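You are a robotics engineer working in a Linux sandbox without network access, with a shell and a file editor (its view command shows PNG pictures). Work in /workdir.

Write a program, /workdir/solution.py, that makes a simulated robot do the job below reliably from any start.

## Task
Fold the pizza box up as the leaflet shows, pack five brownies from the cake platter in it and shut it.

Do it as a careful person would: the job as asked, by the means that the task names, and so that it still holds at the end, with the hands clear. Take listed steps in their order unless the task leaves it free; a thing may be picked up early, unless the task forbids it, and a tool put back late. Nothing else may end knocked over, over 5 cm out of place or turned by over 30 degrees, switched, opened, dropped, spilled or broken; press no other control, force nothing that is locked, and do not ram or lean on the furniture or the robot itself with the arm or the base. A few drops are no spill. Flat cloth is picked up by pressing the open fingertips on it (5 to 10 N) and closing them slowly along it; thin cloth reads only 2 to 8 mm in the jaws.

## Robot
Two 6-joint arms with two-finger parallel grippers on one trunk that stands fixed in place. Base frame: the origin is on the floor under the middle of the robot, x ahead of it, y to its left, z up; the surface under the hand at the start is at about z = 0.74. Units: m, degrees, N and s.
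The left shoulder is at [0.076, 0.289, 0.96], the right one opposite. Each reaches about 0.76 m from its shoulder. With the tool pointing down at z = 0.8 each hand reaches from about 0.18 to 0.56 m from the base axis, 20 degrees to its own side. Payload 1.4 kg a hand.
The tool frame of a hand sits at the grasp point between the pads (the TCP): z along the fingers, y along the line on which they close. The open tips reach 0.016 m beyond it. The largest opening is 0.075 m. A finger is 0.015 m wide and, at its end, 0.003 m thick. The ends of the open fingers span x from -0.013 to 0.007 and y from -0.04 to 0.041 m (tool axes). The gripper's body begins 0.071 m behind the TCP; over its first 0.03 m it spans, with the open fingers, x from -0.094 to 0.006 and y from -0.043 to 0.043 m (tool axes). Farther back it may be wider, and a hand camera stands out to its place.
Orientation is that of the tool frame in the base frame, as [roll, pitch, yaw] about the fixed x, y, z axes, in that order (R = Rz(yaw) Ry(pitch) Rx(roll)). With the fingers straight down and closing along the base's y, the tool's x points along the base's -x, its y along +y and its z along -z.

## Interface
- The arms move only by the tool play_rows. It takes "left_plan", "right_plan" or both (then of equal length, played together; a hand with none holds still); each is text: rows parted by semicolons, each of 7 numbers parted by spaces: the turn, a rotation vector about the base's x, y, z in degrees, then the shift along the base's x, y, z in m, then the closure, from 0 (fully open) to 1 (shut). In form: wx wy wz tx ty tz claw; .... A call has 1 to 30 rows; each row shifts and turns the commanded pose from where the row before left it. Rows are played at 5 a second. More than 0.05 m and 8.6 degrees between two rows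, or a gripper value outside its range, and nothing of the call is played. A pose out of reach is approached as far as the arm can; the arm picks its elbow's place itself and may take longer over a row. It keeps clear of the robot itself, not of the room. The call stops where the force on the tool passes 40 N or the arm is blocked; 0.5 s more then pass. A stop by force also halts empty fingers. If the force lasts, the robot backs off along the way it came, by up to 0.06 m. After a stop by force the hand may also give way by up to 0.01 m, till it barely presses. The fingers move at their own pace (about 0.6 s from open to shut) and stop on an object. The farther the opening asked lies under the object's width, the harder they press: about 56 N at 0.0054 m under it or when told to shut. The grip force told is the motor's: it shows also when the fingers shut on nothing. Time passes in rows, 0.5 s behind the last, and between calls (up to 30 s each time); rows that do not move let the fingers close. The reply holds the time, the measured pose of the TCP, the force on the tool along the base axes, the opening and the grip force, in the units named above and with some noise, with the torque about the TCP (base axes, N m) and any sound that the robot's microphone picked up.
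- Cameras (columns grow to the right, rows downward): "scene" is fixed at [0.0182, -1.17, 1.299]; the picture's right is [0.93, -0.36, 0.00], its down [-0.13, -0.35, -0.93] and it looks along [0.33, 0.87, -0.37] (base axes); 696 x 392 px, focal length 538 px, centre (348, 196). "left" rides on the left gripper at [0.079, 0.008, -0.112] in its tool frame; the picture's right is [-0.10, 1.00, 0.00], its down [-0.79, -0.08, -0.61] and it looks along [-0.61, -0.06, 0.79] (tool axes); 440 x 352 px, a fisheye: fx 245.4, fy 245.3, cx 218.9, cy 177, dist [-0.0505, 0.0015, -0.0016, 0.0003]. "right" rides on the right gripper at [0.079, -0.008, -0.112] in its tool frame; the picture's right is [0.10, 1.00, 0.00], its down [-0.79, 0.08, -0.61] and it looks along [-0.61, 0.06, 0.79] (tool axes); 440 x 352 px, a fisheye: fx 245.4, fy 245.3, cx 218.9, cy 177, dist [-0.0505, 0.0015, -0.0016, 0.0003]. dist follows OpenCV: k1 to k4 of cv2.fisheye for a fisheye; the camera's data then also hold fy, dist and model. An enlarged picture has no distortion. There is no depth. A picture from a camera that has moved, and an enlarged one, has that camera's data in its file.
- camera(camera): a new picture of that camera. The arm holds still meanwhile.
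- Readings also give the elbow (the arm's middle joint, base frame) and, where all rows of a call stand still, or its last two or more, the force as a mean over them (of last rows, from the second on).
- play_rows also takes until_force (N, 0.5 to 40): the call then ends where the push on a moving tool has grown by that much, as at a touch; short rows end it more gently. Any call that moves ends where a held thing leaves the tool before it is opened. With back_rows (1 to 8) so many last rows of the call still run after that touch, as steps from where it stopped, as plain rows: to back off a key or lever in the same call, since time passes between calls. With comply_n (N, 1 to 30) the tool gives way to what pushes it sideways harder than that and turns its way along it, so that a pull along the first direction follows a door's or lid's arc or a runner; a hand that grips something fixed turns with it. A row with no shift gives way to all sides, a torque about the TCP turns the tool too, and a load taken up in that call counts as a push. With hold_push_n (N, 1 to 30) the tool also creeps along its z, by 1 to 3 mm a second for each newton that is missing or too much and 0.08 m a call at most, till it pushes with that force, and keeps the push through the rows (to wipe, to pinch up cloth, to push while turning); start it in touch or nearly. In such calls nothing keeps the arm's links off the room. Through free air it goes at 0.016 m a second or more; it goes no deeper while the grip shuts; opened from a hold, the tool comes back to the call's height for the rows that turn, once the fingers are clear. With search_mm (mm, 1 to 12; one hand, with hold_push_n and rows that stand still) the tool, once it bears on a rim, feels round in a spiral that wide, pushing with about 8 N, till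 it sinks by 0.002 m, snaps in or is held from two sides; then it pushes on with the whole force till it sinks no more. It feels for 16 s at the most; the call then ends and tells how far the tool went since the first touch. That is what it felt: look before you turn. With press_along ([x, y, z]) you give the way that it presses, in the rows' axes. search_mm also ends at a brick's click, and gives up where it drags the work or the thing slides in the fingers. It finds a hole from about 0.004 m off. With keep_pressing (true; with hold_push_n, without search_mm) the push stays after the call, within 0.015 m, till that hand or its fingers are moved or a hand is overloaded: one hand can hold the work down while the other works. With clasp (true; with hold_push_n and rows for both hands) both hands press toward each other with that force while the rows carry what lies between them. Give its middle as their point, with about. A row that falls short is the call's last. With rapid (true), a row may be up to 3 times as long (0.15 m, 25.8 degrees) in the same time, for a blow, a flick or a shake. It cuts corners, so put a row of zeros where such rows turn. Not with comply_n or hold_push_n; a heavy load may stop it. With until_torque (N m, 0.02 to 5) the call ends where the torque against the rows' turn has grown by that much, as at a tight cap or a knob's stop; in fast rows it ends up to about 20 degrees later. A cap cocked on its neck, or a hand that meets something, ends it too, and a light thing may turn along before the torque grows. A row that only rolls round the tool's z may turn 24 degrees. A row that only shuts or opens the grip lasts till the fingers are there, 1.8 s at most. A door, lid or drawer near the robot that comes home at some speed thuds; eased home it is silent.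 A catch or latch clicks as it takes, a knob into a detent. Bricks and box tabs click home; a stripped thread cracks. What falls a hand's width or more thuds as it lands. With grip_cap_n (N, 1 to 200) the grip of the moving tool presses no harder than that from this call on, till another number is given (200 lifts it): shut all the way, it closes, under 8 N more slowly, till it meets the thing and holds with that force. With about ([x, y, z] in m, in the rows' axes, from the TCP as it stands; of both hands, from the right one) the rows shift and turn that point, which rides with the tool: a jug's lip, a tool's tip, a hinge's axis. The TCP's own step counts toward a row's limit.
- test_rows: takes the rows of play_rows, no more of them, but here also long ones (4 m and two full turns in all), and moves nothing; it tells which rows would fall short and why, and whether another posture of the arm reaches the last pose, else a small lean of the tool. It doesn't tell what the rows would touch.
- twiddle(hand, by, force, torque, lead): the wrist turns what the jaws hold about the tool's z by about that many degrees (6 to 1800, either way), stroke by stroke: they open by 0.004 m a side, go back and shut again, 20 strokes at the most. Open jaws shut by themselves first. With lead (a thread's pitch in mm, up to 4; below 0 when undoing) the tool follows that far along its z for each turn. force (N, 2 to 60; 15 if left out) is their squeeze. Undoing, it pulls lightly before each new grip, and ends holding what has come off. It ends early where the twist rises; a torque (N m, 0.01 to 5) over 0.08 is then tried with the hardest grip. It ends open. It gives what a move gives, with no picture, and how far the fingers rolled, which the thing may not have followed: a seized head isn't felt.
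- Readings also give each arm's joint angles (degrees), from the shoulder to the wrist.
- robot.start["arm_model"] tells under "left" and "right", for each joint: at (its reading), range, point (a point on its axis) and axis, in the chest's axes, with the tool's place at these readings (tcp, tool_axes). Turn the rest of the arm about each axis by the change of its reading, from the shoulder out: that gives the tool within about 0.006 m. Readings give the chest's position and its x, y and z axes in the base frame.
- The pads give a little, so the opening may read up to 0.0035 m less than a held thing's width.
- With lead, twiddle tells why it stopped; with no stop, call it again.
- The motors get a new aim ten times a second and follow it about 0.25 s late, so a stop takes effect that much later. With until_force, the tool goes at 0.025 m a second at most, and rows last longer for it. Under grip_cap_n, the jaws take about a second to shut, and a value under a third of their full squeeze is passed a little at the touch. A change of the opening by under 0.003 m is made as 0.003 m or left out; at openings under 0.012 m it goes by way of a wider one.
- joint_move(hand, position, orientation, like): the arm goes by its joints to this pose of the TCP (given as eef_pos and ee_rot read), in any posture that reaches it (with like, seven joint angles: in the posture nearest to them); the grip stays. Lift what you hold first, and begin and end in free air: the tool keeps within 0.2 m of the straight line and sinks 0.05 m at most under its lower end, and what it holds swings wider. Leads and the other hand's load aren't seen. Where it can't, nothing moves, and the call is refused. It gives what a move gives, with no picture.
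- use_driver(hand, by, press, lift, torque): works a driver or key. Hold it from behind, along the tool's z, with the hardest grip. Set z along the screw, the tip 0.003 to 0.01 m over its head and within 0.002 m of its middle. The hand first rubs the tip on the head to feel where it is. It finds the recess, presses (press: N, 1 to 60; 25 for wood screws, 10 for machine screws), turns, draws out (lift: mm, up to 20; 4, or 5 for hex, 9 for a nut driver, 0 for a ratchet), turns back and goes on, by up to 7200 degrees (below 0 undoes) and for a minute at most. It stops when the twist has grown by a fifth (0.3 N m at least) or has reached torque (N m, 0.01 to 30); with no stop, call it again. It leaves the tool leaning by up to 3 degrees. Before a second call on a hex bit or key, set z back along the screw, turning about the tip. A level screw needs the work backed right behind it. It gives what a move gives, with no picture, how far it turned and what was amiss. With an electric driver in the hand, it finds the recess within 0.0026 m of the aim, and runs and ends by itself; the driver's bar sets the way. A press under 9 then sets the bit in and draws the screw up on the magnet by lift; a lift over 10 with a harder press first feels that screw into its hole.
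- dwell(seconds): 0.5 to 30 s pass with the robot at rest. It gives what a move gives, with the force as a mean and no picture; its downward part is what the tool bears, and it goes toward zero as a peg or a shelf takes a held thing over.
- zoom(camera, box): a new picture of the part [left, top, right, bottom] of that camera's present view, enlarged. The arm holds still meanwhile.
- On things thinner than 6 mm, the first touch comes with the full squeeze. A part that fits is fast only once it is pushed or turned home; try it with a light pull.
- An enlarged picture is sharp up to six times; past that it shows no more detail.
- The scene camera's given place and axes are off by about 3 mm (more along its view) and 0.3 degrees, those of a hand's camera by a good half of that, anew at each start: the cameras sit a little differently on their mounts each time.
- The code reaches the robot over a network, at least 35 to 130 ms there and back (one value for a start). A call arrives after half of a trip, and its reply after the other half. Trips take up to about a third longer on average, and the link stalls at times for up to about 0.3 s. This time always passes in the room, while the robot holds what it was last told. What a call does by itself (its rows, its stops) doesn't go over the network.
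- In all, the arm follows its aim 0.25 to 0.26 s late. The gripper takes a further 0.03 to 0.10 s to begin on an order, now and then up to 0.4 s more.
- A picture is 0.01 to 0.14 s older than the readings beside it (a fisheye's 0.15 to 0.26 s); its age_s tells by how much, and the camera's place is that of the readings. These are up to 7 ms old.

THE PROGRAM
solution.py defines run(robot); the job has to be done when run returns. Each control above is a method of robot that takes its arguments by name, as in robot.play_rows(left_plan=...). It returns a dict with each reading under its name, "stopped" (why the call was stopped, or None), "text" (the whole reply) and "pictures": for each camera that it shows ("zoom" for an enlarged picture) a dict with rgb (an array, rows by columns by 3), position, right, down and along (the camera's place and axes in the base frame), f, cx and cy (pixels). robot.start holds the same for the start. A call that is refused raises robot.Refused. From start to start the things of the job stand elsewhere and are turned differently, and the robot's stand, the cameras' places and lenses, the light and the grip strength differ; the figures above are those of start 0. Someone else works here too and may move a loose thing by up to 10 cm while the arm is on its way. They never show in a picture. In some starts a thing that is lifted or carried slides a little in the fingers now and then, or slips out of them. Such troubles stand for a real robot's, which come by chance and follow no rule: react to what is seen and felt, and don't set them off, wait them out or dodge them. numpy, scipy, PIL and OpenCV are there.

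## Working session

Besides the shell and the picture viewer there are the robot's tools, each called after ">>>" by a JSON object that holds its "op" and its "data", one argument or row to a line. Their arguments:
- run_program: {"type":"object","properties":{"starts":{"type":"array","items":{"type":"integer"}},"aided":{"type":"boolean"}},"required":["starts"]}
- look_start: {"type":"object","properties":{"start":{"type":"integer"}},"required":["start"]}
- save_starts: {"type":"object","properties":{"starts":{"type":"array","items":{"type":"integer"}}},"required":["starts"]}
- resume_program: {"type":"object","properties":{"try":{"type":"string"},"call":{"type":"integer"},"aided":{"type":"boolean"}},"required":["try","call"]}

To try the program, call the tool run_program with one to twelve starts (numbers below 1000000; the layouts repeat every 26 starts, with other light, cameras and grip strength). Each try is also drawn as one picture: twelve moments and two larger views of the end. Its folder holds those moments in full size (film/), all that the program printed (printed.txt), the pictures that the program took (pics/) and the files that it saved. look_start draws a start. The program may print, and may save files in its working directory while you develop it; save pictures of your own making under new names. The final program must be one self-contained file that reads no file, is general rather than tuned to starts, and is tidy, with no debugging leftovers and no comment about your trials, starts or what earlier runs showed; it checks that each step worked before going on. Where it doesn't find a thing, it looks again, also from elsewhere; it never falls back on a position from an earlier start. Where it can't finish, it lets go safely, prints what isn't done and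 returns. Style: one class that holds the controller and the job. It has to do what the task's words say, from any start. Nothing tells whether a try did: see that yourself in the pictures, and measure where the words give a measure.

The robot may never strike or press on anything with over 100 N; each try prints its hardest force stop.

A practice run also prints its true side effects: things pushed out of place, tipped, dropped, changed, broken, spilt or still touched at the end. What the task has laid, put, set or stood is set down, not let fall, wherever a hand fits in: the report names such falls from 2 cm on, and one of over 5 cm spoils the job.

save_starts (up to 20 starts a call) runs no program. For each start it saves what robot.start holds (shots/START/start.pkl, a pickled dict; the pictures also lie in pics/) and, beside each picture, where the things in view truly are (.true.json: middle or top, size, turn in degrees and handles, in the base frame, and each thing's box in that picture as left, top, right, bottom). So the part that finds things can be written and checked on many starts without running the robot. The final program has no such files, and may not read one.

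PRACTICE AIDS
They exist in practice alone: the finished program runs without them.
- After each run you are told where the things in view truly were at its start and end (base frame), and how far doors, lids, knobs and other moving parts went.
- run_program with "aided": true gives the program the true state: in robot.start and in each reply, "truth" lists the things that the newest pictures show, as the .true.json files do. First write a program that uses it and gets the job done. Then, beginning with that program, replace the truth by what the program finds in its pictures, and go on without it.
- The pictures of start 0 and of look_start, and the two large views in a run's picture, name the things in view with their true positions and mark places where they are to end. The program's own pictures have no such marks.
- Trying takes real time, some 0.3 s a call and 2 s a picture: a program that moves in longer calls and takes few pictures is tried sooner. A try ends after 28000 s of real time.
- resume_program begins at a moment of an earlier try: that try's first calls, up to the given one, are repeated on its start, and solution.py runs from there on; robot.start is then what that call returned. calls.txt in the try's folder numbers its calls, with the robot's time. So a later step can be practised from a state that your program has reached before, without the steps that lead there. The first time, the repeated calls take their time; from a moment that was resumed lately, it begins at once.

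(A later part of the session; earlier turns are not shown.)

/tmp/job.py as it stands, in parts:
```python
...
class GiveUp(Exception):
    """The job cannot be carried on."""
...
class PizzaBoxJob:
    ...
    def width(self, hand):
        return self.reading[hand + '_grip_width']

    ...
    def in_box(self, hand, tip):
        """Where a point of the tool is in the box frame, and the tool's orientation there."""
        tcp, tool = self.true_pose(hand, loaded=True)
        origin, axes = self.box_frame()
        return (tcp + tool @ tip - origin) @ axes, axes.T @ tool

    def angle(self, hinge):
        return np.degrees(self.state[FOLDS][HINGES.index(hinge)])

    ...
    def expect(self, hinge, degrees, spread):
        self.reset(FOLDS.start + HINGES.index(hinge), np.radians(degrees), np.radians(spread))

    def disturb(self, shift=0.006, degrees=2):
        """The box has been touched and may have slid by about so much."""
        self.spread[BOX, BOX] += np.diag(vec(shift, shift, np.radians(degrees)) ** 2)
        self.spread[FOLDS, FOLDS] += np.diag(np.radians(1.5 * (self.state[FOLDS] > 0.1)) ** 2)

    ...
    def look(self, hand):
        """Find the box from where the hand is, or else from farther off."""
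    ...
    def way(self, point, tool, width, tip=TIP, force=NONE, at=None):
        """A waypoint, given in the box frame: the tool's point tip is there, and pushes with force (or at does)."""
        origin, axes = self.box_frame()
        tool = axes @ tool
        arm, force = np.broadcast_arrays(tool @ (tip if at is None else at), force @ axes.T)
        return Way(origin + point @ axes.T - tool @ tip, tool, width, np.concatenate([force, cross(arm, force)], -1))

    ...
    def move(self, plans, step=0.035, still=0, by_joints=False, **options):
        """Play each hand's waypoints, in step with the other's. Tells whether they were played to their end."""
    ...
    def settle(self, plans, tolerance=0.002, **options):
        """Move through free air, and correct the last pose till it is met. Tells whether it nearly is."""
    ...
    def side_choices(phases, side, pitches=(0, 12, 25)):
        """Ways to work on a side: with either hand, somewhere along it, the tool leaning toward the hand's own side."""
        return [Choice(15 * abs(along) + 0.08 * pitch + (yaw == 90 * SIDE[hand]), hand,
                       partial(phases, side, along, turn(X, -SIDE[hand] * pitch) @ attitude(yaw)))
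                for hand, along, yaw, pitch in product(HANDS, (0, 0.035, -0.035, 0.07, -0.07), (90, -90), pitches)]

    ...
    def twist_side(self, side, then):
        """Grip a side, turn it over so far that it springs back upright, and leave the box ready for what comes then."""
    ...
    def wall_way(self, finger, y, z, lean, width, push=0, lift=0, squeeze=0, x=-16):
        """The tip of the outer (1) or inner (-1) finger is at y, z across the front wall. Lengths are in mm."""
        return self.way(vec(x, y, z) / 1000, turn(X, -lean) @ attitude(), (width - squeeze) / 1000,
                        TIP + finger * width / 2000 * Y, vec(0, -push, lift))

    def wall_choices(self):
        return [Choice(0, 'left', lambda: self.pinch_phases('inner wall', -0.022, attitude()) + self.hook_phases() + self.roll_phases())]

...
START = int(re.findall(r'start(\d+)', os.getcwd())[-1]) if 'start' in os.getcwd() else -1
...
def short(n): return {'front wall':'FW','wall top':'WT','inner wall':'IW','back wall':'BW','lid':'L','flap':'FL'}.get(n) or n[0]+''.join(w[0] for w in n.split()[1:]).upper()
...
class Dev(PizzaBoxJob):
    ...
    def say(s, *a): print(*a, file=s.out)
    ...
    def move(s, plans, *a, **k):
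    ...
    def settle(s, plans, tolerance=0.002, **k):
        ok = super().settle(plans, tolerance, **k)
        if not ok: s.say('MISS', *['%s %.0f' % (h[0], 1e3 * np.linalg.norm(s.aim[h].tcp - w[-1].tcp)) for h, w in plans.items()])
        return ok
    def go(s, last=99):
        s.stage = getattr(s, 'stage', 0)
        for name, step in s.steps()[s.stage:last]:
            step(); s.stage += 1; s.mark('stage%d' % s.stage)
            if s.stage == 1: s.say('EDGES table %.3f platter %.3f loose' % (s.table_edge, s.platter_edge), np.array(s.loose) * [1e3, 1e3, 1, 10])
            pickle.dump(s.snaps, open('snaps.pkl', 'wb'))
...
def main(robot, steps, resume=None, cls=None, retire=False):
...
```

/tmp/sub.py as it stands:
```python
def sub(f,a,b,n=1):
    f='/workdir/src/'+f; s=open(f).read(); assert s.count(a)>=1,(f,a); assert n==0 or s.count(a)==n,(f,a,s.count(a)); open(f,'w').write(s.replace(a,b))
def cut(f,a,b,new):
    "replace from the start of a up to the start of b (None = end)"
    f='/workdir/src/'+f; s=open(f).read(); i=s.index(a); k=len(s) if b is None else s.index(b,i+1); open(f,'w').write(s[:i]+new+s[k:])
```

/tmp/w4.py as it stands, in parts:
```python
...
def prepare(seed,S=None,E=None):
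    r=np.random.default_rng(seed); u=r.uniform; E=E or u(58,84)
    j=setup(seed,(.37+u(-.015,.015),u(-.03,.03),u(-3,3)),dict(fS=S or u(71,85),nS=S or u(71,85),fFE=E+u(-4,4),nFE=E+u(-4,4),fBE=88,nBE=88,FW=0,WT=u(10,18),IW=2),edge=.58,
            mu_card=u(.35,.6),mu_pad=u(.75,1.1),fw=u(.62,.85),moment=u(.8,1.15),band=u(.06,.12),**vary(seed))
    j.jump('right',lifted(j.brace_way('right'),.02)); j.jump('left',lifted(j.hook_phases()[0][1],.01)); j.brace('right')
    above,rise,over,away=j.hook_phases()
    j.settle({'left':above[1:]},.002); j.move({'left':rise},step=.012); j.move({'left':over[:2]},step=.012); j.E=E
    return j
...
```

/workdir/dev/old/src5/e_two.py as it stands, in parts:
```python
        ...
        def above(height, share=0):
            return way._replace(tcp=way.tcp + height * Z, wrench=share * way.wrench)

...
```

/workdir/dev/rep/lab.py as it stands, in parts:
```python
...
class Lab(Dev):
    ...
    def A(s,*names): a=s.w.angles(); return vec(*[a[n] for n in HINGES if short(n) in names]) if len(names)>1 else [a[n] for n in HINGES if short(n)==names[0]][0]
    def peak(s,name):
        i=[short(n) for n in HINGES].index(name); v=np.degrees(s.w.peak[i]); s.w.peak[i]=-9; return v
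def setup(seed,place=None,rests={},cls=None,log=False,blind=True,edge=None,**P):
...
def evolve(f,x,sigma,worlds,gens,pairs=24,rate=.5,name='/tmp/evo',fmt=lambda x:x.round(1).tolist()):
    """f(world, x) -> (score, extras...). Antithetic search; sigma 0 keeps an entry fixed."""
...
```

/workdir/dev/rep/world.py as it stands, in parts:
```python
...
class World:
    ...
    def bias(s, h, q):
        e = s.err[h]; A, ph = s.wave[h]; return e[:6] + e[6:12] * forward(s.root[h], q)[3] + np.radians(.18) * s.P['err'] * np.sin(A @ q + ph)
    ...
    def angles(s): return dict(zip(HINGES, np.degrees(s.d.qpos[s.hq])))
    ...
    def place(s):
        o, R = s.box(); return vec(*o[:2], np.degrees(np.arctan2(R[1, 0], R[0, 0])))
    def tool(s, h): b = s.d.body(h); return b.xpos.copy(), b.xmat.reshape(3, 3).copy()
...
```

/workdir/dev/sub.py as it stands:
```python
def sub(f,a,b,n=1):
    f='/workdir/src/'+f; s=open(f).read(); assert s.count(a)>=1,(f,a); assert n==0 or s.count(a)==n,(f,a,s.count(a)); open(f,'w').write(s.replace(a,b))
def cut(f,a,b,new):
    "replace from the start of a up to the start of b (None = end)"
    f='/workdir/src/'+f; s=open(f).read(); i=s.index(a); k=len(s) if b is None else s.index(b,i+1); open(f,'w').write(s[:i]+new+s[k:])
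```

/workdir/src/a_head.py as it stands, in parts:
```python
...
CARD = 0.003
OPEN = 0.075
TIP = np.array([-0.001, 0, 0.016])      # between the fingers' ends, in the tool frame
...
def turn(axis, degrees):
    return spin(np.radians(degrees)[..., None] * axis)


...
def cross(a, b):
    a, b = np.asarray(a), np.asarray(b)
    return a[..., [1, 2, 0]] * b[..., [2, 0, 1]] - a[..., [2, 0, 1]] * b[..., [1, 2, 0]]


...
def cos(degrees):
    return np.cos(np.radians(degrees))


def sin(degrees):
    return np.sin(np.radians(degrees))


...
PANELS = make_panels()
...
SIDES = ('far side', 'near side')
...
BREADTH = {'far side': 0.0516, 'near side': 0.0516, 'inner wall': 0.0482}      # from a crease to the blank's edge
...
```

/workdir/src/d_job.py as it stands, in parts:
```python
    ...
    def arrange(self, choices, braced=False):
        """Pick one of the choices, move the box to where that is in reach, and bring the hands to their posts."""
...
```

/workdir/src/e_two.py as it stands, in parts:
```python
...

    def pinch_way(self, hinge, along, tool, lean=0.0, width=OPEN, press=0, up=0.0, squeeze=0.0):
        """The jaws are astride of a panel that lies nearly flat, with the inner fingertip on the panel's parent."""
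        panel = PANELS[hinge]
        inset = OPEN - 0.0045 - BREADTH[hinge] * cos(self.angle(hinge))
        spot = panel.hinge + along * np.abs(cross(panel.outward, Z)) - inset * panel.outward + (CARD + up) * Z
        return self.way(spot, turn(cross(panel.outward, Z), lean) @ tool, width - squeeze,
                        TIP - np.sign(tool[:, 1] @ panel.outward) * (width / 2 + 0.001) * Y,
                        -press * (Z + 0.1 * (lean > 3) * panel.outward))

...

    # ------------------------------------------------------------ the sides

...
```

View /tmp/a.png

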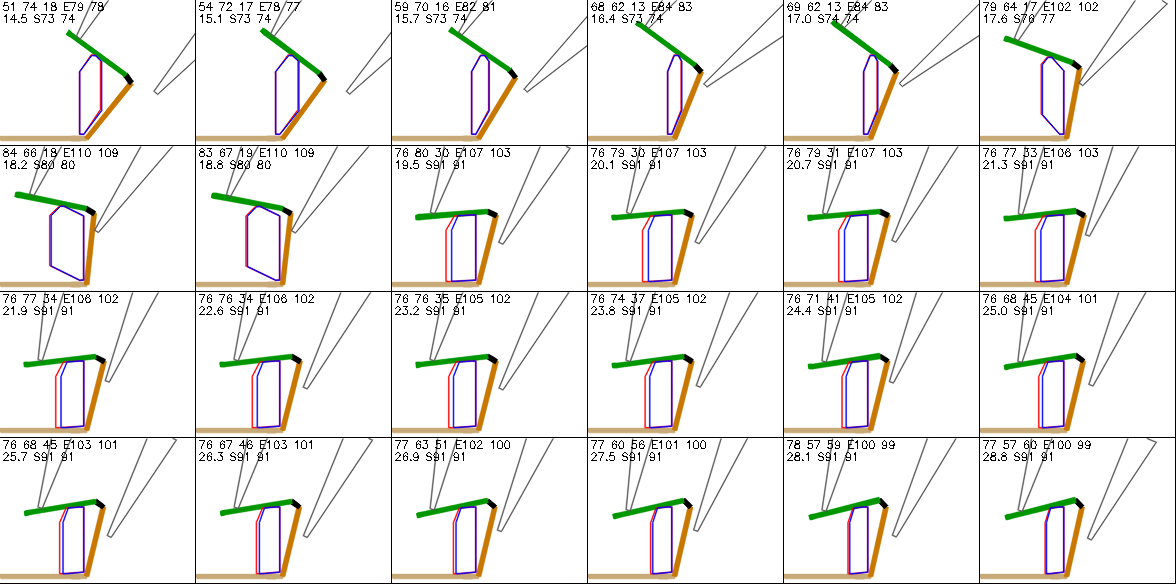

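```bash
cd /workdir; cat > /tmp/w5.py <<'E'
exec(open('/tmp/w4.py').read().split('X0=')[0])
XA=np.array([[98,72,10,50,1.1,-2],[94,77,38,66,1,-2],[86,78,45,56,1.6,-1],[80,59,26,50,0,-5],[78,52,22,47,0,-10],[70,44,14,40,1,-10],[70,32,6,36,0,-6],[.12,5,44,0,0,0]],float)
SA=np.array([[2,2,3,0,.4,.4],[2.5,2.5,4,2,.5,.5],[3,3,4,3,.6,.5],[3,2,4,3,.7,1.2],[3,2,4,3,.8,2],[3,2,4,3,.8,2],[3,3,4,3,.7,1.5],[.03,0,0,0,0,0]],float)
def rollA(j,x,rounds=2):
    j.peak('fFE'); j.peak('nFE'); t=j.w.t; p0=j.w.place(); gain,more,low=x[7,:3]; bias=[0]; ok=[True]
    def at(w,extra=0): return j.wall_way(-1,w[0],w[1],w[2],np.clip(w[3],0,75),w[4]+bias[0],w[5]-extra,x=-8)
    def tip(): return 1000*j.in_box('left',TIP-j.width('left')/2*Y)[0]
    def steer(*W,extra=0):
        ok[0]&=j.move({'left':[at(w,extra) for w in W]},step=.008,still=1); bias[0]=np.clip(bias[0]+gain*(tip()[1]-W[-1][0]),-3,3)
    steer(x[0],x[1]); steer(x[2])
    for n in range(rounds):
        steer(x[3]); steer(x[4],extra=n*more); steer(x[5],extra=n*more)
        if tip()[2]<low: break
    steer(x[6]); a=j.A('FW','WT','IW'); tot=a.sum(); ear=max(j.peak('fFE'),j.peak('nFE')); e=max(j.A('fFE','nFE')); j.bias_=bias[0]
    good=tot>215 and a[0]>80 and e<94
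    return good+np.clip((min(tot,228)-170)/58,0,1)*(a[0]>60)+good*np.clip((a[1]-60)/50,0,.5)-np.clip(ear-95,0,35)/50-(not ok[0])-.25*n,good,*a,ear,n,j.w.t-t
def worlds(n,first=0):
    J=[]
    for seed in range(first,first+999):
        j=prepare(seed); a=j.A('FW','WT','IW')
        if a[0]>42 and a[1]>50: J.append(j)
        if len(J)==n: print('seeds to',seed,flush=True); return J
if __name__=='__main__':
    J=worlds(36); x=evolve(lambda w,x:rollA(J[w],x),XA,SA,len(J),60,pairs=18,rate=.6,name='/tmp/evoA'); print(x.round(1))
E
rm -f /tmp/evoA.stop; nohup python3 /tmp/w5.py > /tmp/w5.out 2>&1 &
cat src/g_lid.py
```

```text
    # ------------------------------------------------------------ the back wall and the lid

    # For a panel as the blank lies flat: a point of its crease, the jaws astride of it, the corner of the jaws
    # that is nearest to the crease, and how far from the crease that corner grips.
    ASTRIDE = {
        'far back ear': (vec(0.146, -0.098, 0), turn(Y, 90) @ attitude(90), vec(-0.027, 0, -0.012), 0),
        'near back ear': (vec(-0.146, -0.098, 0), turn(Y, -90) @ attitude(90), vec(-0.027, 0, -0.012), 0),
        'far wing': (vec(0.092, -0.308, 0), turn(Z, 24) @ attitude(roll=90), vec(0.007, 0, 0.016), 0.025),
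        'near wing': (vec(-0.092, -0.308, 0), turn(Z, -24) @ turn(Y, 180) @ attitude(roll=90), vec(0.007, 0, 0.016), 0.025),
        'flap': (vec(0, -0.3457, 0), turn(Z, -25) @ attitude(roll=90), vec(0.002, 0, 0.016), 0.014),
    }

    def jaw_way(self, hinge, raised, twist, width, off=0.0, up=0.0, bent=None, pull=0):
        """The jaws are astride of a panel of the lid, which is twisted so far; off and up take them away from it."""
        crease, tool, lead, reach = self.ASTRIDE[hinge]
        rotation, shift = self.posed('lid', {'back wall': raised, 'lid': self.angle('lid') if bent is None else bent})
        swing = turn(cross(PANELS[hinge].outward, Z), twist)
        return self.way(rotation @ (crease + reach * swing @ PANELS[hinge].outward + up * Z) + shift, rotation @ swing @ tool,
                        width, lead + off * Z, -pull * rotation[:, 1], lead)

    def vee_way(self, hinge, raised, slant, width, gap=0.0, off=0.0, depth=0.03):
        """One finger is behind a panel's parent, gap away from it, and the other beyond the standing panel."""
        (crease, tool, lead, _), panel = self.ASTRIDE[hinge], PANELS[hinge]
        rotation, shift = self.posed(panel.parent, {'back wall': raised})
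        return self.way(rotation @ (crease - depth * panel.outward - (CARD / 2 + gap) * Z) + shift,
                        rotation @ turn(cross(panel.outward, Z), -slant) @ tool, width,
                        lead + vec(0, -np.sign(tool[2, 1]) * max(width, 0.006) / 2, off))

    def wall_grip(self, height=17, width=0.0, press=0):
        """The left hand's jaws are astride of the front wall, their tips so many mm up; it may hold the box down."""
        return self.way(vec(-16, 98, height) / 1000, attitude(), width, force=-press * Z, at=TIP - 0.06 * Y * (press > 5))

    def twist_phases(self, hinge, raised, bend):
        """Waypoints to grip a panel of the raised lid, to twist it over and back to where it rests, and to let go."""
        rest, settled = self.angle('back wall'), 0.6 * bend - 6
        first = 28 * (hinge == 'near wing')
        return [[self.jaw_way(hinge, rest, first, OPEN, 0.085, 0.04), self.jaw_way(hinge, rest, first, OPEN, 0.08)],
                [self.jaw_way(hinge, rest, first, 0.065)], [self.jaw_way(hinge, rest, first, 0)],
                [self.jaw_way(hinge, rest + (raised - rest) * min(2 * share, 1), first + share * (bend - first), 0)
                 for share in np.linspace(0, 1, 11)],
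                [self.jaw_way(hinge, raised + share * (rest - raised), bend + share * (settled - bend), 0) for share in (0.25, 0.5, 0.75, 1)],
                [self.jaw_way(hinge, rest, settled, 0.025, off) for off in (0, 0.04, 0.08)]]

    def squeeze_phases(self, hinge, raised):
        """Waypoints to come astride of a standing panel and its parent, to squeeze them flat and to let go."""
        rest, vee = self.angle('back wall'), partial(self.vee_way, hinge)
        slant, gap, depth = (55, 0.006, 0.03) if 'ear' in hinge else (0, 0.018, 0.056)
        return [[vee(rest, slant, OPEN, gap, off) for off in (0.078, 0.062)], [vee(rest, slant, OPEN, gap)],
                [vee((rest + raised) / 2, (slant + 48) / 2, OPEN), vee(raised, 48, OPEN)],
                [vee(raised, *step, depth=depth) for step in ((46, 0.062), (38, 0.052), (22, 0.038))]
                + [vee(raised, *step, depth=(depth + 0.03) / 2) for step in ((8, 0.022), (0, 0.008))],
                [vee(raised, 0, 0, depth=(depth + 0.03) / 2)],
                [vee(raised, 0, 0.03), vee(raised, 0, OPEN), vee((rest + raised) / 2, 0, OPEN), vee(rest, 0, OPEN, gap),
                 vee(rest, 0, OPEN, gap, 0.07)]]

    def take_box(self, height=17, opening=0.045):
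        """Grip the front wall with the left hand."""
        for _ in range(3):
            self.glide('left', self.wall_grip(100, opening))
            self.look('left')
            if self.settle({'left': [self.wall_grip(65, opening)]}, 0.003):
                self.move({'left': [self.wall_grip(height, opening)]}, step=0.02)
                self.move({'left': [self.wall_grip(height)]}, still=2, grip_cap_n=200)
                self.holding = self.holds_wall()
                if self.holding:
                    return
                self.leave_box(height, opening)
        raise GiveUp('the front wall cannot be gripped')

    def leave_box(self, height=17, opening=0.04):
        self.bracing.clear()
        self.holding = False
        self.settle({'left': [self.wall_grip(height), self.wall_grip(height, opening), self.wall_grip(75, opening)]}, 0.03, step=0.02)
        self.disturb(0.002, 0.5)

    def hold_still(self, press, height=17):
        """Have the left hand, which grips the front wall, bear down on the table."""
        self.move({'left': [self.wall_grip(height), self.wall_grip(height, press=press)]}, step=0.012)
        self.bracing.add('left')

    def present(self, x, y, yaw, tilt):
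        """Take the box that the left hand grips to a place, and stand it there, tipped on its front edge."""
        self.bracing.clear()
        self.state[TILT] = np.radians(max(tilt, 7))
        ways = [lifted(self.wall_grip(), 0.008)]
        self.state[BOX] = x, y, np.radians(yaw)
        self.settle({'left': ways + [lifted(self.wall_grip(), 0.008)]}, 0.004, step=0.025)
        self.reset(TILT, np.radians(tilt), np.radians(2 * (tilt > 0)))
        self.hold_still(3 if tilt else 14)
        self.disturb(0.006, 2)
        if not self.holds_wall():
            self.reset(TILT, 0, 0)
            self.leave_box()
            self.disturb(0.02, 6)
            self.take_box()
            self.present(x, y, yaw, tilt)

    def stand_back(self, x, y, height, tool=None):
        """Take the right hand in a straight line to a place that is clear of the lid."""
        self.settle({'right': [Way(vec(x, y, TABLE + height), self.aim['right'].tool if tool is None else tool, OPEN, np.zeros(6))]},
                    0.03, step=0.05)

    def peer(self, way):
        self.settle({'right': self.over_the_box('right', way) if self.angle('back wall') < 10 else [way]}, 0.01, step=0.05)
        self.observe('right', self.snap('right'))

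    def twist(self, hinge, raised, bend):
        """Grip a panel of the lid and bend it over."""
        for _ in range(3):
            self.peer(self.twist_phases(hinge, raised, bend)[0][0])
            near, around, grip, twist, back, away = self.twist_phases(hinge, raised, bend)
            self.settle({'right': near[1:] + around}, 0.004)
            self.move({'right': grip}, still=2)
            if self.layers('right') != 1:
                self.move({'right': around + near[1:]}, step=0.02)
                self.expect('back wall', self.angle('back wall'), 7)
                continue
            self.move({'right': twist}, step=0.02, still=2)
            held = self.layers('right') == 1
            self.move({'right': back + away}, step=0.02)
            self.expect(hinge, *((0.6 * bend - 12, 6) if held else (35, 20)))
            self.expect('back wall', self.angle('back wall'), 5)
            if held:
                return
        raise GiveUp('the %s cannot be gripped' % hinge)

    def squeeze(self, hinge, raised):
        """Squeeze a standing panel flat against its parent, so that it springs back to a right angle."""
        for _ in range(3):
            self.peer(self.squeeze_phases(hinge, raised)[0][0])
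            near, around, slant, close, flat, away = self.squeeze_phases(hinge, raised)
            self.settle({'right': near[1:] + around}, 0.004)
            self.move({'right': slant + close}, step=0.014)
            self.move({'right': flat}, still=3)
            held = self.layers('right') == 2
            self.settle({'right': away}, 0.03, step=0.025)
            self.expect(hinge, *((94, 4.5) if held else (65, 15)))
            if held:
                return
            self.disturb(0.006, 2)
        raise GiveUp('the %s does not stay folded in' % hinge)

    def lid_way(self, across, pitch, raised, bent, along, lean, off=0.0, push=0.0):
        """The shut fingers touch the lid's outer face, so far along it from its hinge."""
        rotation, shift = self.posed('lid', {'back wall': raised, 'lid': bent})
        spot, yaw = vec(across, -0.1525 - along, -CARD / 2 - 0.002 - off), np.interp(lean, (40, 70), (0, -20))
        return self.way(rotation @ spot + shift, turn(X, self.state[TILT] * 180 / np.pi) @ turn(Y, -pitch) @ attitude(yaw, roll=lean), 0,
                        force=push * (rotation[:, 2] + 0.5 * rotation[:, 1] * (bent < 60)))

    RISE = ((45, 0, 0.165, 72), (62, 3, 0.16, 70), (80, 8, 0.15, 68), (92, 17, 0.14, 64))     # as lid_way takes them

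    def raise_back_wall(self, x):
        """Tip the box, put a finger under its lid, let the box down again and push the lid upright."""
        at = partial(self.lid_way, -0.02, 0)
        for _ in range(3):
            self.glide('right', Way(vec(0.36, -0.33, TABLE + 0.26), attitude(-35, roll=72), 0, np.zeros(6)), 0.03)
            self.present(x, 0.16, 0, 32)
            raised = max(self.angle('back wall') - 4, -4)
            self.settle({'right': [at(raised, -2, along, 72, 0.035) for along in (0.275, 0.2)]}, 0.006, step=0.04)
            plans = {hand: [] for hand in HANDS}
            for tilt in np.linspace(32, 0, 6):
                self.reset(TILT, np.radians(tilt), 0)
                plans['left'].append(self.wall_grip(press=3))
                plans['right'].append(at(max(38 - 1.2 * tilt, raised), 0, 0.185, 72))
            self.move(plans, step=0.015)
            self.hold_still(14)
            self.move({'right': [at(*step, push=1) for step in self.RISE]}, step=0.02, still=2)
            self.settle({'right': [at(*step) for step in self.RISE[::-1]] + [at(24, 0, along, 72, 0.02) for along in (0.18, 0.27)]},
                        0.03, step=0.03)
            self.stand_back(0.33, -0.25, 0.32, attitude(-25, roll=50))
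            self.disturb(0.006, 2)
            self.expect('lid', -1, 2)
            self.expect('back wall', 24, 10)
            self.observe('right', self.snap('right'))
            if self.angle('back wall') > 14:
                return
        raise GiveUp('the back wall does not stay up')

    def fold_lid(self):
        """With the box in the left hand, crease the back wall, the wings and the flap."""
        x = np.clip(0.355, self.table_edge + 0.04, self.platter_edge - 0.14)
        self.take_box()
        self.present(x, 0.08, 0, 0)
        for ear in EARS[:2]:
            self.squeeze(ear, 0)
        self.raise_back_wall(x)
        self.present(x, 0.3, -22, 14)
        self.twist('far wing', 28, 168)
        self.stand_back(x - 0.065, -0.08, 0.31)
        self.present(x, 0.25, -10, 13)
        self.twist('near wing', 30, 168)
        self.stand_back(0.33, -0.24, 0.32, attitude(-25, roll=60))
        self.present(x, 0.14, 8, 6)
        self.twist('flap', 20, 123)
        self.squeeze('flap', 60)
        self.stand_back(0.36, -0.33, 0.26, attitude(-25, roll=70))
        self.present(max(0.29, self.platter_edge - 0.274), 0.12, 0, 0)
        self.leave_box()
        self.expect('back wall', 24, 7)
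```

```bash
cd /workdir; python3 - <<'E'
exec(open('/tmp/sub.py').read())
cut('e_two.py','    def pinch_way(','    # ------------------------------------------------------------ the sides','''    INSET, CAP, CAP2, ROWS, PRESS = 0.013, 13, 7, 6, 23

    def pinch_way(self, hinge, along, tool, lean=0.0, width=None, press=0, up=0.0, squeeze=0.0):
        """The jaws are astride of a panel that lies nearly flat, with the inner fingertip on the panel's parent."""
        panel, span = PANELS[hinge], BREADTH[hinge] * cos(self.angle(hinge)) + 0.005
        inset = min(OPEN - span, self.INSET if self.angle(hinge) < 7 else OPEN)
        width = width or inset + span
        spot = panel.hinge + along * np.abs(cross(panel.outward, Z)) - inset * panel.outward + (CARD + up) * Z
        return self.way(spot, turn(cross(panel.outward, Z), lean) @ tool, width - squeeze,
                        TIP - np.sign(tool[:, 1] @ panel.outward) * (width / 2 + 0.001) * Y,
                        -press * (Z + 0.1 * (lean > 3) * panel.outward))

    def pinch_phases(self, hinge, along, tool):
        """Waypoints to come over a flat panel, to press beside its crease, and to come away after leaning over."""
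        at = partial(self.pinch_way, hinge, along, tool)
        return [[at(up=0.085), at(up=0.012)], [at(up=up) for up in (0.008, 0.004, 0)] + [at(press=press) for press in (4, 9, 14)],
                [at(35, 0.07, 7)], [at(35, OPEN, 3), at(35, OPEN, up=0.006), at(17, OPEN, up=0.03), at(0, OPEN, up=0.085)]]

    def pinch(self, choice):
        """Lift a panel's edge: catch it with the outer fingertip, and lean the hand over on the inner one."""
        hand, (above, down, ease, away), (hinge, _, tool) = choice.hand, choice.phases(), choice.phases.args
        at, rest, breadth = partial(self.pinch_way, *choice.phases.args), self.angle(hinge), BREADTH[hinge]
        cap, press = self.CAP if rest < 7 else self.CAP2, self.PRESS
        self.settle({hand: above[1:]}, 0.0025)
        self.move({hand: down}, still=1)
        tilt = (-2.2 - np.degrees(self.in_box(hand, TIP)[1][2, 1]) * np.sign(tool[:, 1] @ PANELS[hinge].outward)) * (rest < 7)
        self.move({hand: [at(tilt / 2, press=14), at(tilt, press=15), at(tilt, press=19), at(tilt, press=press)]})
        self.move({hand: [at(tilt, above[0].width - 0.005, press, squeeze=0.013)]}, still=2, grip_cap_n=max(cap, 8))
        inset, share = self.width(hand) - breadth * cos(rest), np.arange(1, self.ROWS + 1) / self.ROWS
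        height = np.minimum(breadth * sin(rest) + inset * sin(35 * share), 0.8 * breadth)
        widths = inset * cos(35 * share) + np.sqrt(breadth ** 2 - height ** 2)
        asked = np.maximum(widths - 0.008 - 0.004 * share, 0.046)
        self.move({hand: [at(lean, width, press, squeeze=width - goal) for lean, width, goal in zip(35 * share, widths, asked)]},
                  step=0.05, grip_cap_n=cap)
        self.settle({hand: ease + away}, 0.03, grip_cap_n=200)
        self.disturb(0.004, 1.5)
        self.expect(hinge, max(rest, 0) + 12, 12)
        self.look(hand)

''')
E
cat dev/mk.sh; cat /tmp/e4.py; grep -n "def go" -A16 dev/*.py | cut -c1-200 | head -40; cat /tmp/w5.out
```

```text
#!/bin/bash
cd /workdir; cat src/[a-y]_*.py dev/wrap.py $1 > solution.py; cp solution.py /tmp/job.py; python3 -m py_compile solution.py && rm -rf __pycache__
def run(robot): main(robot, lambda j: j.go(4))
dev/lib0.py:26:    def go(s,left=None,right=None,step=0.03,turn=8,tag='',**k):
dev/lib0.py-27-        P={h:s.rows(h,w,step,turn) for h,w in(('left',left),('right',right)) if w}
dev/lib0.py-28-        n=max(map(len,P.values()))
dev/lib0.py-29-        for h in P: P[h]+=[np.r_[np.zeros(6),s.grip[h]]]*(n-len(P[h]))
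dev/lib0.py-30-        for i in range(0,n,30):
dev/lib0.py-31-            s.last=s.r.play_rows(**{h+'_plan':';'.join(' '.join('%.5f'%v for v in r) for r in P[h][i:i+30]) for h in P},**k)
dev/lib0.py-32-            if s.last['stopped']: print('STOP',tag,s.last['stopped'][:200]); break
dev/lib0.py-33-        s.L.append(dict(tag=tag,cmd=dict(s.cmd),r=s.last))
dev/lib0.py-34-        return s.last
dev/lib0.py-35-    def pic(s,c,box=None,tag=''):
dev/lib0.py-36-        r=s.r.zoom(camera=c,box=box) if box else s.r.camera(camera=c)
dev/lib0.py-37-        p=r['pictures']['zoom' if box else c]
dev/lib0.py-38-        s.L.append(dict(tag=tag,cam=c,pic=p,cmd=dict(s.cmd),r=s.last,truth=r.get('truth')))
dev/lib0.py-39-        return p
dev/lib0.py-40-    def save(s): pickle.dump(s.L,open('L.pkl','wb'))
--
dev/lib1.py:78:    def go(s,left=None,right=None,step=0.04,turn=8,**k):
dev/lib1.py-79-        P={h:s.rows(h,w,step,turn) for h,w in(('left',left),('right',right)) if w}
dev/lib1.py-80-        n=max(map(len,P.values()))
dev/lib1.py-81-        for h in P: P[h]+=[np.r_[np.zeros(6),s.grip[h]]]*(n-len(P[h]))
dev/lib1.py-82-        for i in range(0,n,30):
dev/lib1.py-83-            s.last=s.r.play_rows(**{h+'_plan':';'.join(' '.join('%.5f'%v for v in r) for r in P[h][i:i+30]) for h in P},**k)
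dev/lib1.py-84-            bad=[l for l in s.last['text'].split('\n') if 'out of reach' in l]
dev/lib1.py-85-            if s.last['stopped'] or bad:
dev/lib1.py-86-                print('STOP',(s.last['stopped'] or bad[0])[-130:]); s.resync(P); break
dev/lib1.py-87-        s.truth(s.last); s.L.append(dict(cmd=dict(s.cmd),r=s.last)); s.n=len(s.L)
dev/lib1.py-88-        return s.last
dev/lib1.py-89-    def resync(s,hands):
dev/lib1.py-90-        for h in hands:
dev/lib1.py-91-            a=s.arm[h]; q,_=a.ik(*s.pose(h)); J=a.fk(q)[2]
dev/lib1.py-92-            s.cmd[h]=a.fk(q-J.T@np.r_[s.last[h+'_contact_force'],s.last[h+'_ft_torque']]/KP)[:2]
dev/lib1.py-93-    def mv(s,h,way,**k): return s.go(**{h:way},**k)
dev/lib1.py-94-    def gr(s,h,w,**k): return s.mv(h,[(None,None,float(np.clip(1-w/0.075,0,1)))],**k)
--
dev/lib2.py:77:    def go(s,left=None,right=None,step=0.04,turn=8,**k):
dev/lib2.py-78-        P={h:s.rows(h,w,step,turn) for h,w in(('left',left),('right',right)) if w}
dev/lib2.py-79-        n=max(map(len,P.values()))
dev/lib2.py-80-        for h in P: P[h]+=[np.r_[np.zeros(6),s.grip[h]]]*(n-len(P[h]))
dev/lib2.py-81-        for i in range(0,n,30):
dev/lib2.py-82-            s.last=s.r.play_rows(**{h+'_plan':';'.join(' '.join('%.5f'%v for v in r) for r in P[h][i:i+30]) for h in P},**k)
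```

```bash
cd /workdir; cat dev/wrap.py | cut -c1-260; cat /tmp/w5.out
```

```text
# ---------------------------------------------------------------- DEV
import os, sys, pickle, glob, traceback
np.set_printoptions(precision=1, suppress=True, linewidth=220)
START = int(re.findall(r'start(\d+)', os.getcwd())[-1]) if 'start' in os.getcwd() else -1
START_DRY = '/dry' in os.getcwd()
def short(n): return {'front wall':'FW','wall top':'WT','inner wall':'IW','back wall':'BW','lid':'L','flap':'FL'}.get(n) or n[0]+''.join(w[0] for w in n.split()[1:]).upper()
def own(n): return n[10:].replace('left', 'far').replace('right', 'near').replace('lid wing', 'wing').replace('lid flap', 'flap')
def pad(j):
    n = TILT + 1 - len(j.state); j.state = np.pad(j.state, (0, n)); j.spread = np.pad(j.spread, (0, n))
class Spy:
    def __init__(s, robot):
        s.r, s.start, s.n, s.Refused = robot, robot.start, 0, robot.Refused
        s.ang, s.seen, s.box, s.br, s.t, s.tilt = {}, {}, None, [], 0, 0; s.trace = [(0, 'start', {}, {a: b for a, b in robot.start.items() if a not in ('pictures', 'truth')})]; s.take(robot.start)
    def take(s, r):
        s.t = r.get('time_s', s.t); T = r.get('truth') or []
        s.seen = {own(t['name']): t['now'] for t in T if 'now' in t}; s.ang.update(s.seen)
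        for t in T:
            if t['name'] == 'pizza box': s.box = vec(*t['centre'][:2], (t['yaw'] + 360) % 360 - 180); s.tilt = t['tilt']
        b = [t for t in T if t['name'] == 'brownie']
        if b: s.br = b
    def __getattr__(s, name):
        def f(**k):
            r = getattr(s.r, name)(**k); s.n += 1; s.take(r); s.last = r; s.trace.append((s.n, name, k, {a: b for a, b in r.items() if a not in ('pictures', 'truth')})); return r
        return f
class Dev(PizzaBoxJob):
    SAVE = None
    def __init__(s, robot, resume=None):
        s.out = open('log.txt', 'w', buffering=1); s.snaps = {}; s.pics = []; s.told = {}
        super().__init__(Spy(robot))
        if resume:
            S = pickle.load(open(glob.glob('/workdir/runs/%s_start%d' % (resume, START))[0] + '/snaps.pkl', 'rb'))
            t = min(S, key=lambda t: abs(t - robot.start['time_s'])); d = pickle.loads(S[t]); s.robot.n = d.pop('n'); s.robot.ang = {**d.pop('ang'), **s.robot.ang}
            d['aim'] = {h: Way(*w) for h, w in d['aim'].items()}; d['bracing'] = set(d['bracing']); s.__dict__.update(d); pad(s); s.snaps[t] = S[t]; s.say('resumed at call', s.robot.n, 't', t, robot.start['time_s'])
    def say(s, *a): print(*a, file=s.out)
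    def keep(s):
        d = {k: v for k, v in s.__dict__.items() if k not in ('robot', 'out', 'snaps', 'pics', 'told', 'hold', 'out_dir')}
        d['aim'] = {h: tuple(w) for h, w in s.aim.items()}
        d['reading'] = {k: v for k, v in s.reading.items() if k != 'pictures'}
        s.snaps[s.robot.t] = pickle.dumps({**d, 'n': s.robot.n, 'ang': dict(s.robot.ang)})
    def where(s):
        fr = [f for f in traceback.extract_stack() if f.name not in ('move', 'where', 'observe', 'head', 'settle', 'glide', 'look', 'plan', '<module>', 'run', 'main')]
        return '%s:%d' % (fr[-1].name[:9], fr[-1].lineno) if fr else ''
    def head(s):
        R = s.robot; ch = {n: v for n, v in R.seen.items() if abs(v - s.told.get(n, 0)) >= 1}; s.told.update(ch)
        b = '' if R.box is None else ' B%.0f,%.0f,%.1f%s' % (R.box[0] * 1e3, R.box[1] * 1e3, R.box[2], ' tilt%s' % R.tilt if R.tilt else '')
        if b == s.told.get('b'): b = ''
        else: s.told['b'] = b
        return '#%d t%.0f %s%s %s' % (R.n, R.t, s.where(), b, ' '.join('%s=%.0f' % (short(n), v) for n, v in ch.items()))
    def move(s, plans, *a, **k):
        ok = super().move(plans, *a, **k); o = ''
        if START_DRY:
            for h, w in plans.items():
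                m = s.margin(h, stack(w))
                if m.min() < 2: o += ' MARG%s%.0f@%d/%d' % (h[0], m.min(), m.argmin(), len(m))
            g = s.between(s.occupied('left', s.aim['left'], True), s.occupied('right', s.aim['right'], True))
            if g < 5: o += ' GAP%.0f' % g
        for h in plans:
            p, T = s.in_box(h, TIP + (s.FINGER(h) if hasattr(s, 'FINGER') else 0)); F = np.array(s.reading[h + '_contact_force']) @ s.box_frame()[1]
            o += ' |%s %.0f,%.0f,%.0f w%.1f g%.0f F%.0f,%.0f,%.0f' % (h[0], *p * 1e3, s.width(h) * 1e3, s.reading[h + '_gripper_force'], *F)
        x = [l for l in s.reading['text'].split('\n') if 'out of reach' in l or 'ound' in l[:8] or 'hear' in l or 'lick' in l]
        s.say(s.head() + o, (s.reading['stopped'] or '')[-110:], *[l[-150:] for l in x]); s.keep()
        return ok
    def rebase(s, *a, **k):
        super().rebase(*a, **k)
        if len(s.aim) == 2: s.keep()
    def observe(s, hand, picture):
        s.pics.append(dict(n=s.robot.n, hand=hand, pic=picture, state=s.state.copy(), spread=s.spread.copy(), reading={k: v for k, v in s.reading.items() if k not in ('pictures', 'truth')}, aim=dict(s.aim), sighted=set(s.sighted), ang=dict(s.robot.ang), box=s.
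        ok = super().observe(hand, picture); R = s.robot; e = s.state[BOX]
        A = ' '.join('%s~%.0f(%.0f)±%.0f' % (short(n), s.angle(n), R.ang.get(n, 0), s.doubt(n)) for n in HINGES if max(abs(s.angle(n)), abs(R.ang.get(n, 0))) > 1.5)
        s.say(s.head(), 'SEE', hand[0], 'ok' if ok else 'FAIL', '%.2f %d %s' % (s.match[0], s.match[1], 'anew' * s.match[2]), 'est %.0f,%.0f,%.1f' % (e[0] * 1e3, e[1] * 1e3, np.degrees(e[2])), A); s.keep()
        return ok
    def plan(s, choices, places=None, *a):
        import time; t = time.process_time(); sc, c, p = r = super().plan(choices, places, *a); A = getattr(c.phases, 'args', ())[:4]
        eul = lambda T: Rotation.from_matrix(T @ np.diag([-1., 1, -1])).as_euler('zxy', degrees=True).round()
        if len(choices) > 1 or places is not None or s.where().startswith('arrange'): s.say('PLAN', s.where(), 's%.0f %s %s' % (sc, (p * [1e3, 1e3, 57.3]).round() if places is not None else '-', c.hand[0]), *[eul(x) if np.ndim(x) == 2 else x for x in A], 'cpu%
        if sc < 0 and places is None and s.where().startswith('arrange'):
            for c2 in choices[:3]: s.say('   WHY', s.why(c2.hand, stack([w for ph in c2.phases() for w in ph])))
        return r
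    def why(s, hand, way):
        q, give, spare = s.motor_angles(hand, way); tcp, tool, *_, balls = forward(s.root[hand], q + give); hull = tcp[..., None, :] + HULL @ undo(tool)
        P = dict(ledge=1e3 * (outside(hull, *LEDGE) - LEDGE_GAP - 0.012 * (np.abs(hull[..., 1]) > 0.22)).min(-1), col=1e3 * (outside(hull - s.root[hand], *COLUMN).min(-1) - LEDGE_GAP), spare=1e3 * spare, table=s.over_table(way), all=s.margin(hand, way))
        for k, v in enumerate(np.degrees(np.minimum(q + give - JOINT_RANGE[:, 0], JOINT_RANGE[:, 1] - q - give)).T): P['j%d' % (k + 1)] = v
        return ' '.join('%s%.0f@%d' % (k + '=', v.min(), v.argmin()) for k, v in P.items() if v.min() < 8)
    def settle(s, plans, tolerance=0.002, **k):
        ok = super().settle(plans, tolerance, **k)
        if not ok: s.say('MISS', *['%s %.0f' % (h[0], 1e3 * np.linalg.norm(s.aim[h].tcp - w[-1].tcp)) for h, w in plans.items()])
        return ok
    def go(s, last=99):
        s.stage = getattr(s, 'stage', 0)
        for name, step in s.steps()[s.stage:last]:
            step(); s.stage += 1; s.mark('stage%d' % s.stage)
            if s.stage == 1: s.say('EDGES table %.3f platter %.3f loose' % (s.table_edge, s.platter_edge), np.array(s.loose) * [1e3, 1e3, 1, 10])
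            pickle.dump(s.snaps, open('snaps.pkl', 'wb'))
    def mark(s, tag):
        R = s.robot; m = 'MARK %s #%d t%.0f ' % (tag, R.n, R.t) + ' '.join('%s=%.0f' % (short(n), v) for n, v in R.ang.items() if abs(v) > 1.5); s.say(m); START >= 0 and print(m if tag in ('stop', 'end') else ' '.join(m.split()[1:4]), end='; '); s.keep()
def main(robot, steps, resume=None, cls=None, retire=False):
    j = (cls or Dev)(robot, resume)
    try: steps(j)
    except GiveUp as e: print('GIVEUP', e); j.say('GIVEUP', e)
    except Exception: print(traceback.format_exc()[-700:]); j.say(traceback.format_exc())
    if retire:
        try: j.mark('stop'); j.retire()
        except Exception: print(traceback.format_exc()[-700:]); j.say(traceback.format_exc())
    j.mark('end'); pickle.dump(j.robot.trace, open('trace.pkl', 'wb')); pickle.dump(j.snaps, open('snaps.pkl', 'wb')); pickle.dump([{**p, 'aim': {h: tuple(w) for h, w in p['aim'].items()}} for p in j.pics], open('pics.pkl', 'wb'))
```

```bash
cd /workdir; cat > /tmp/e3.py <<'E'
class Exp(Dev):
    def pinch(s, choice):
        if not hasattr(s, 'rng'): s.rng = np.random.default_rng(START + 5)
        r, hinge = s.rng, choice.phases.args[0]; T = lambda: s.robot.ang.get(hinge, 0) + (s.robot.ang.get('wall top', 0) if 'wall' in hinge else 0)
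        s.INSET, s.CAP, s.CAP2, s.ROWS = r.choice([.009, .013, .017]), int(r.choice([10, 14, 20])), int(r.choice([5, 8, 12])), int(r.choice([5, 9])); a, e = T(), s.angle(hinge)
        super().pinch(choice); s.say('PINCH', short(hinge), choice.hand[0], 'from %.0f est %.0f inset %.0f cap %d rows %d to %.0f est %.0f' % (a, e, s.INSET * 1e3, s.CAP if e < 7 else s.CAP2, s.ROWS, T(), s.angle(hinge)))
    def grip_side(s, choice):
        a = s.robot.ang.get(choice.phases.args[0], 0); ok = super().grip_side(choice); s.say('GRIP', short(choice.phases.args[0]), 'from %.0f' % a, ok, 'w%.1f' % (s.width(choice.hand) * 1e3)); return ok
    def fold_sides(self):
        sides = SIDES[::1 if self.table_edge < 0.205 else -1]
        pinches = [self.side_choices(self.pinch_phases, side, (0,)) for side in sides]
        for side, choices, then in zip(sides, pinches, (pinches[1], self.wall_choices())):
            least = 17
            for _ in range(6):
                if self.angle(side) < least:
                    self.pinch(self.arrange(choices))
                elif self.angle(side) < 66:
                    self.twist_side(side, then); least = 27
            if self.angle(side) < 60:
                raise GiveUp('the %s does not stay up' % side)
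def run(robot): main(robot, lambda j: j.go(3), cls=Exp)
E
dev/mk.sh /tmp/e3.py; timeout 250 python3 - <<'E'
exec(open('/workdir/dev/rep/lab.py').read())
class L(Exp,Lab): pass
j=setup(4,cls=L,log='/tmp/rep/x/t.txt',mu_pad=1.1); j.stage=1
try: j.go(3)
except GiveUp as e: print(e)
print(*[l for l in open('/tmp/rep/x/t.txt') if l[:4] in('PINC','GRIP','MARK')],j.w.angles())
E
cat /tmp/w5.out
```

```text
the far side does not stay up
{'front wall': np.float64(0.005045842293350071), 'wall top': np.float64(-0.0049666019071596445), 'inner wall': np.float64(-0.003951405820917898), 'back wall': np.float64(-0.005644689467581915), 'lid': np.float64(-7.719508851082967e-05), 'flap': np.float64(0.051725690046665995), 'far side': np.float64(24.794125373155527), 'far front ear': np.float64(-0.14248832830483493), 'far back ear': np.float64(-0.11928170705282819), 'far wing': np.float64(-0.02009590857846849), 'near side': np.float64(77.056786470769), 'near front ear': np.float64(-34.875912763474126), 'near back ear': np.float64(-35.69407015228655), 'near wing': np.float64(-0.08114939518177705)}
```

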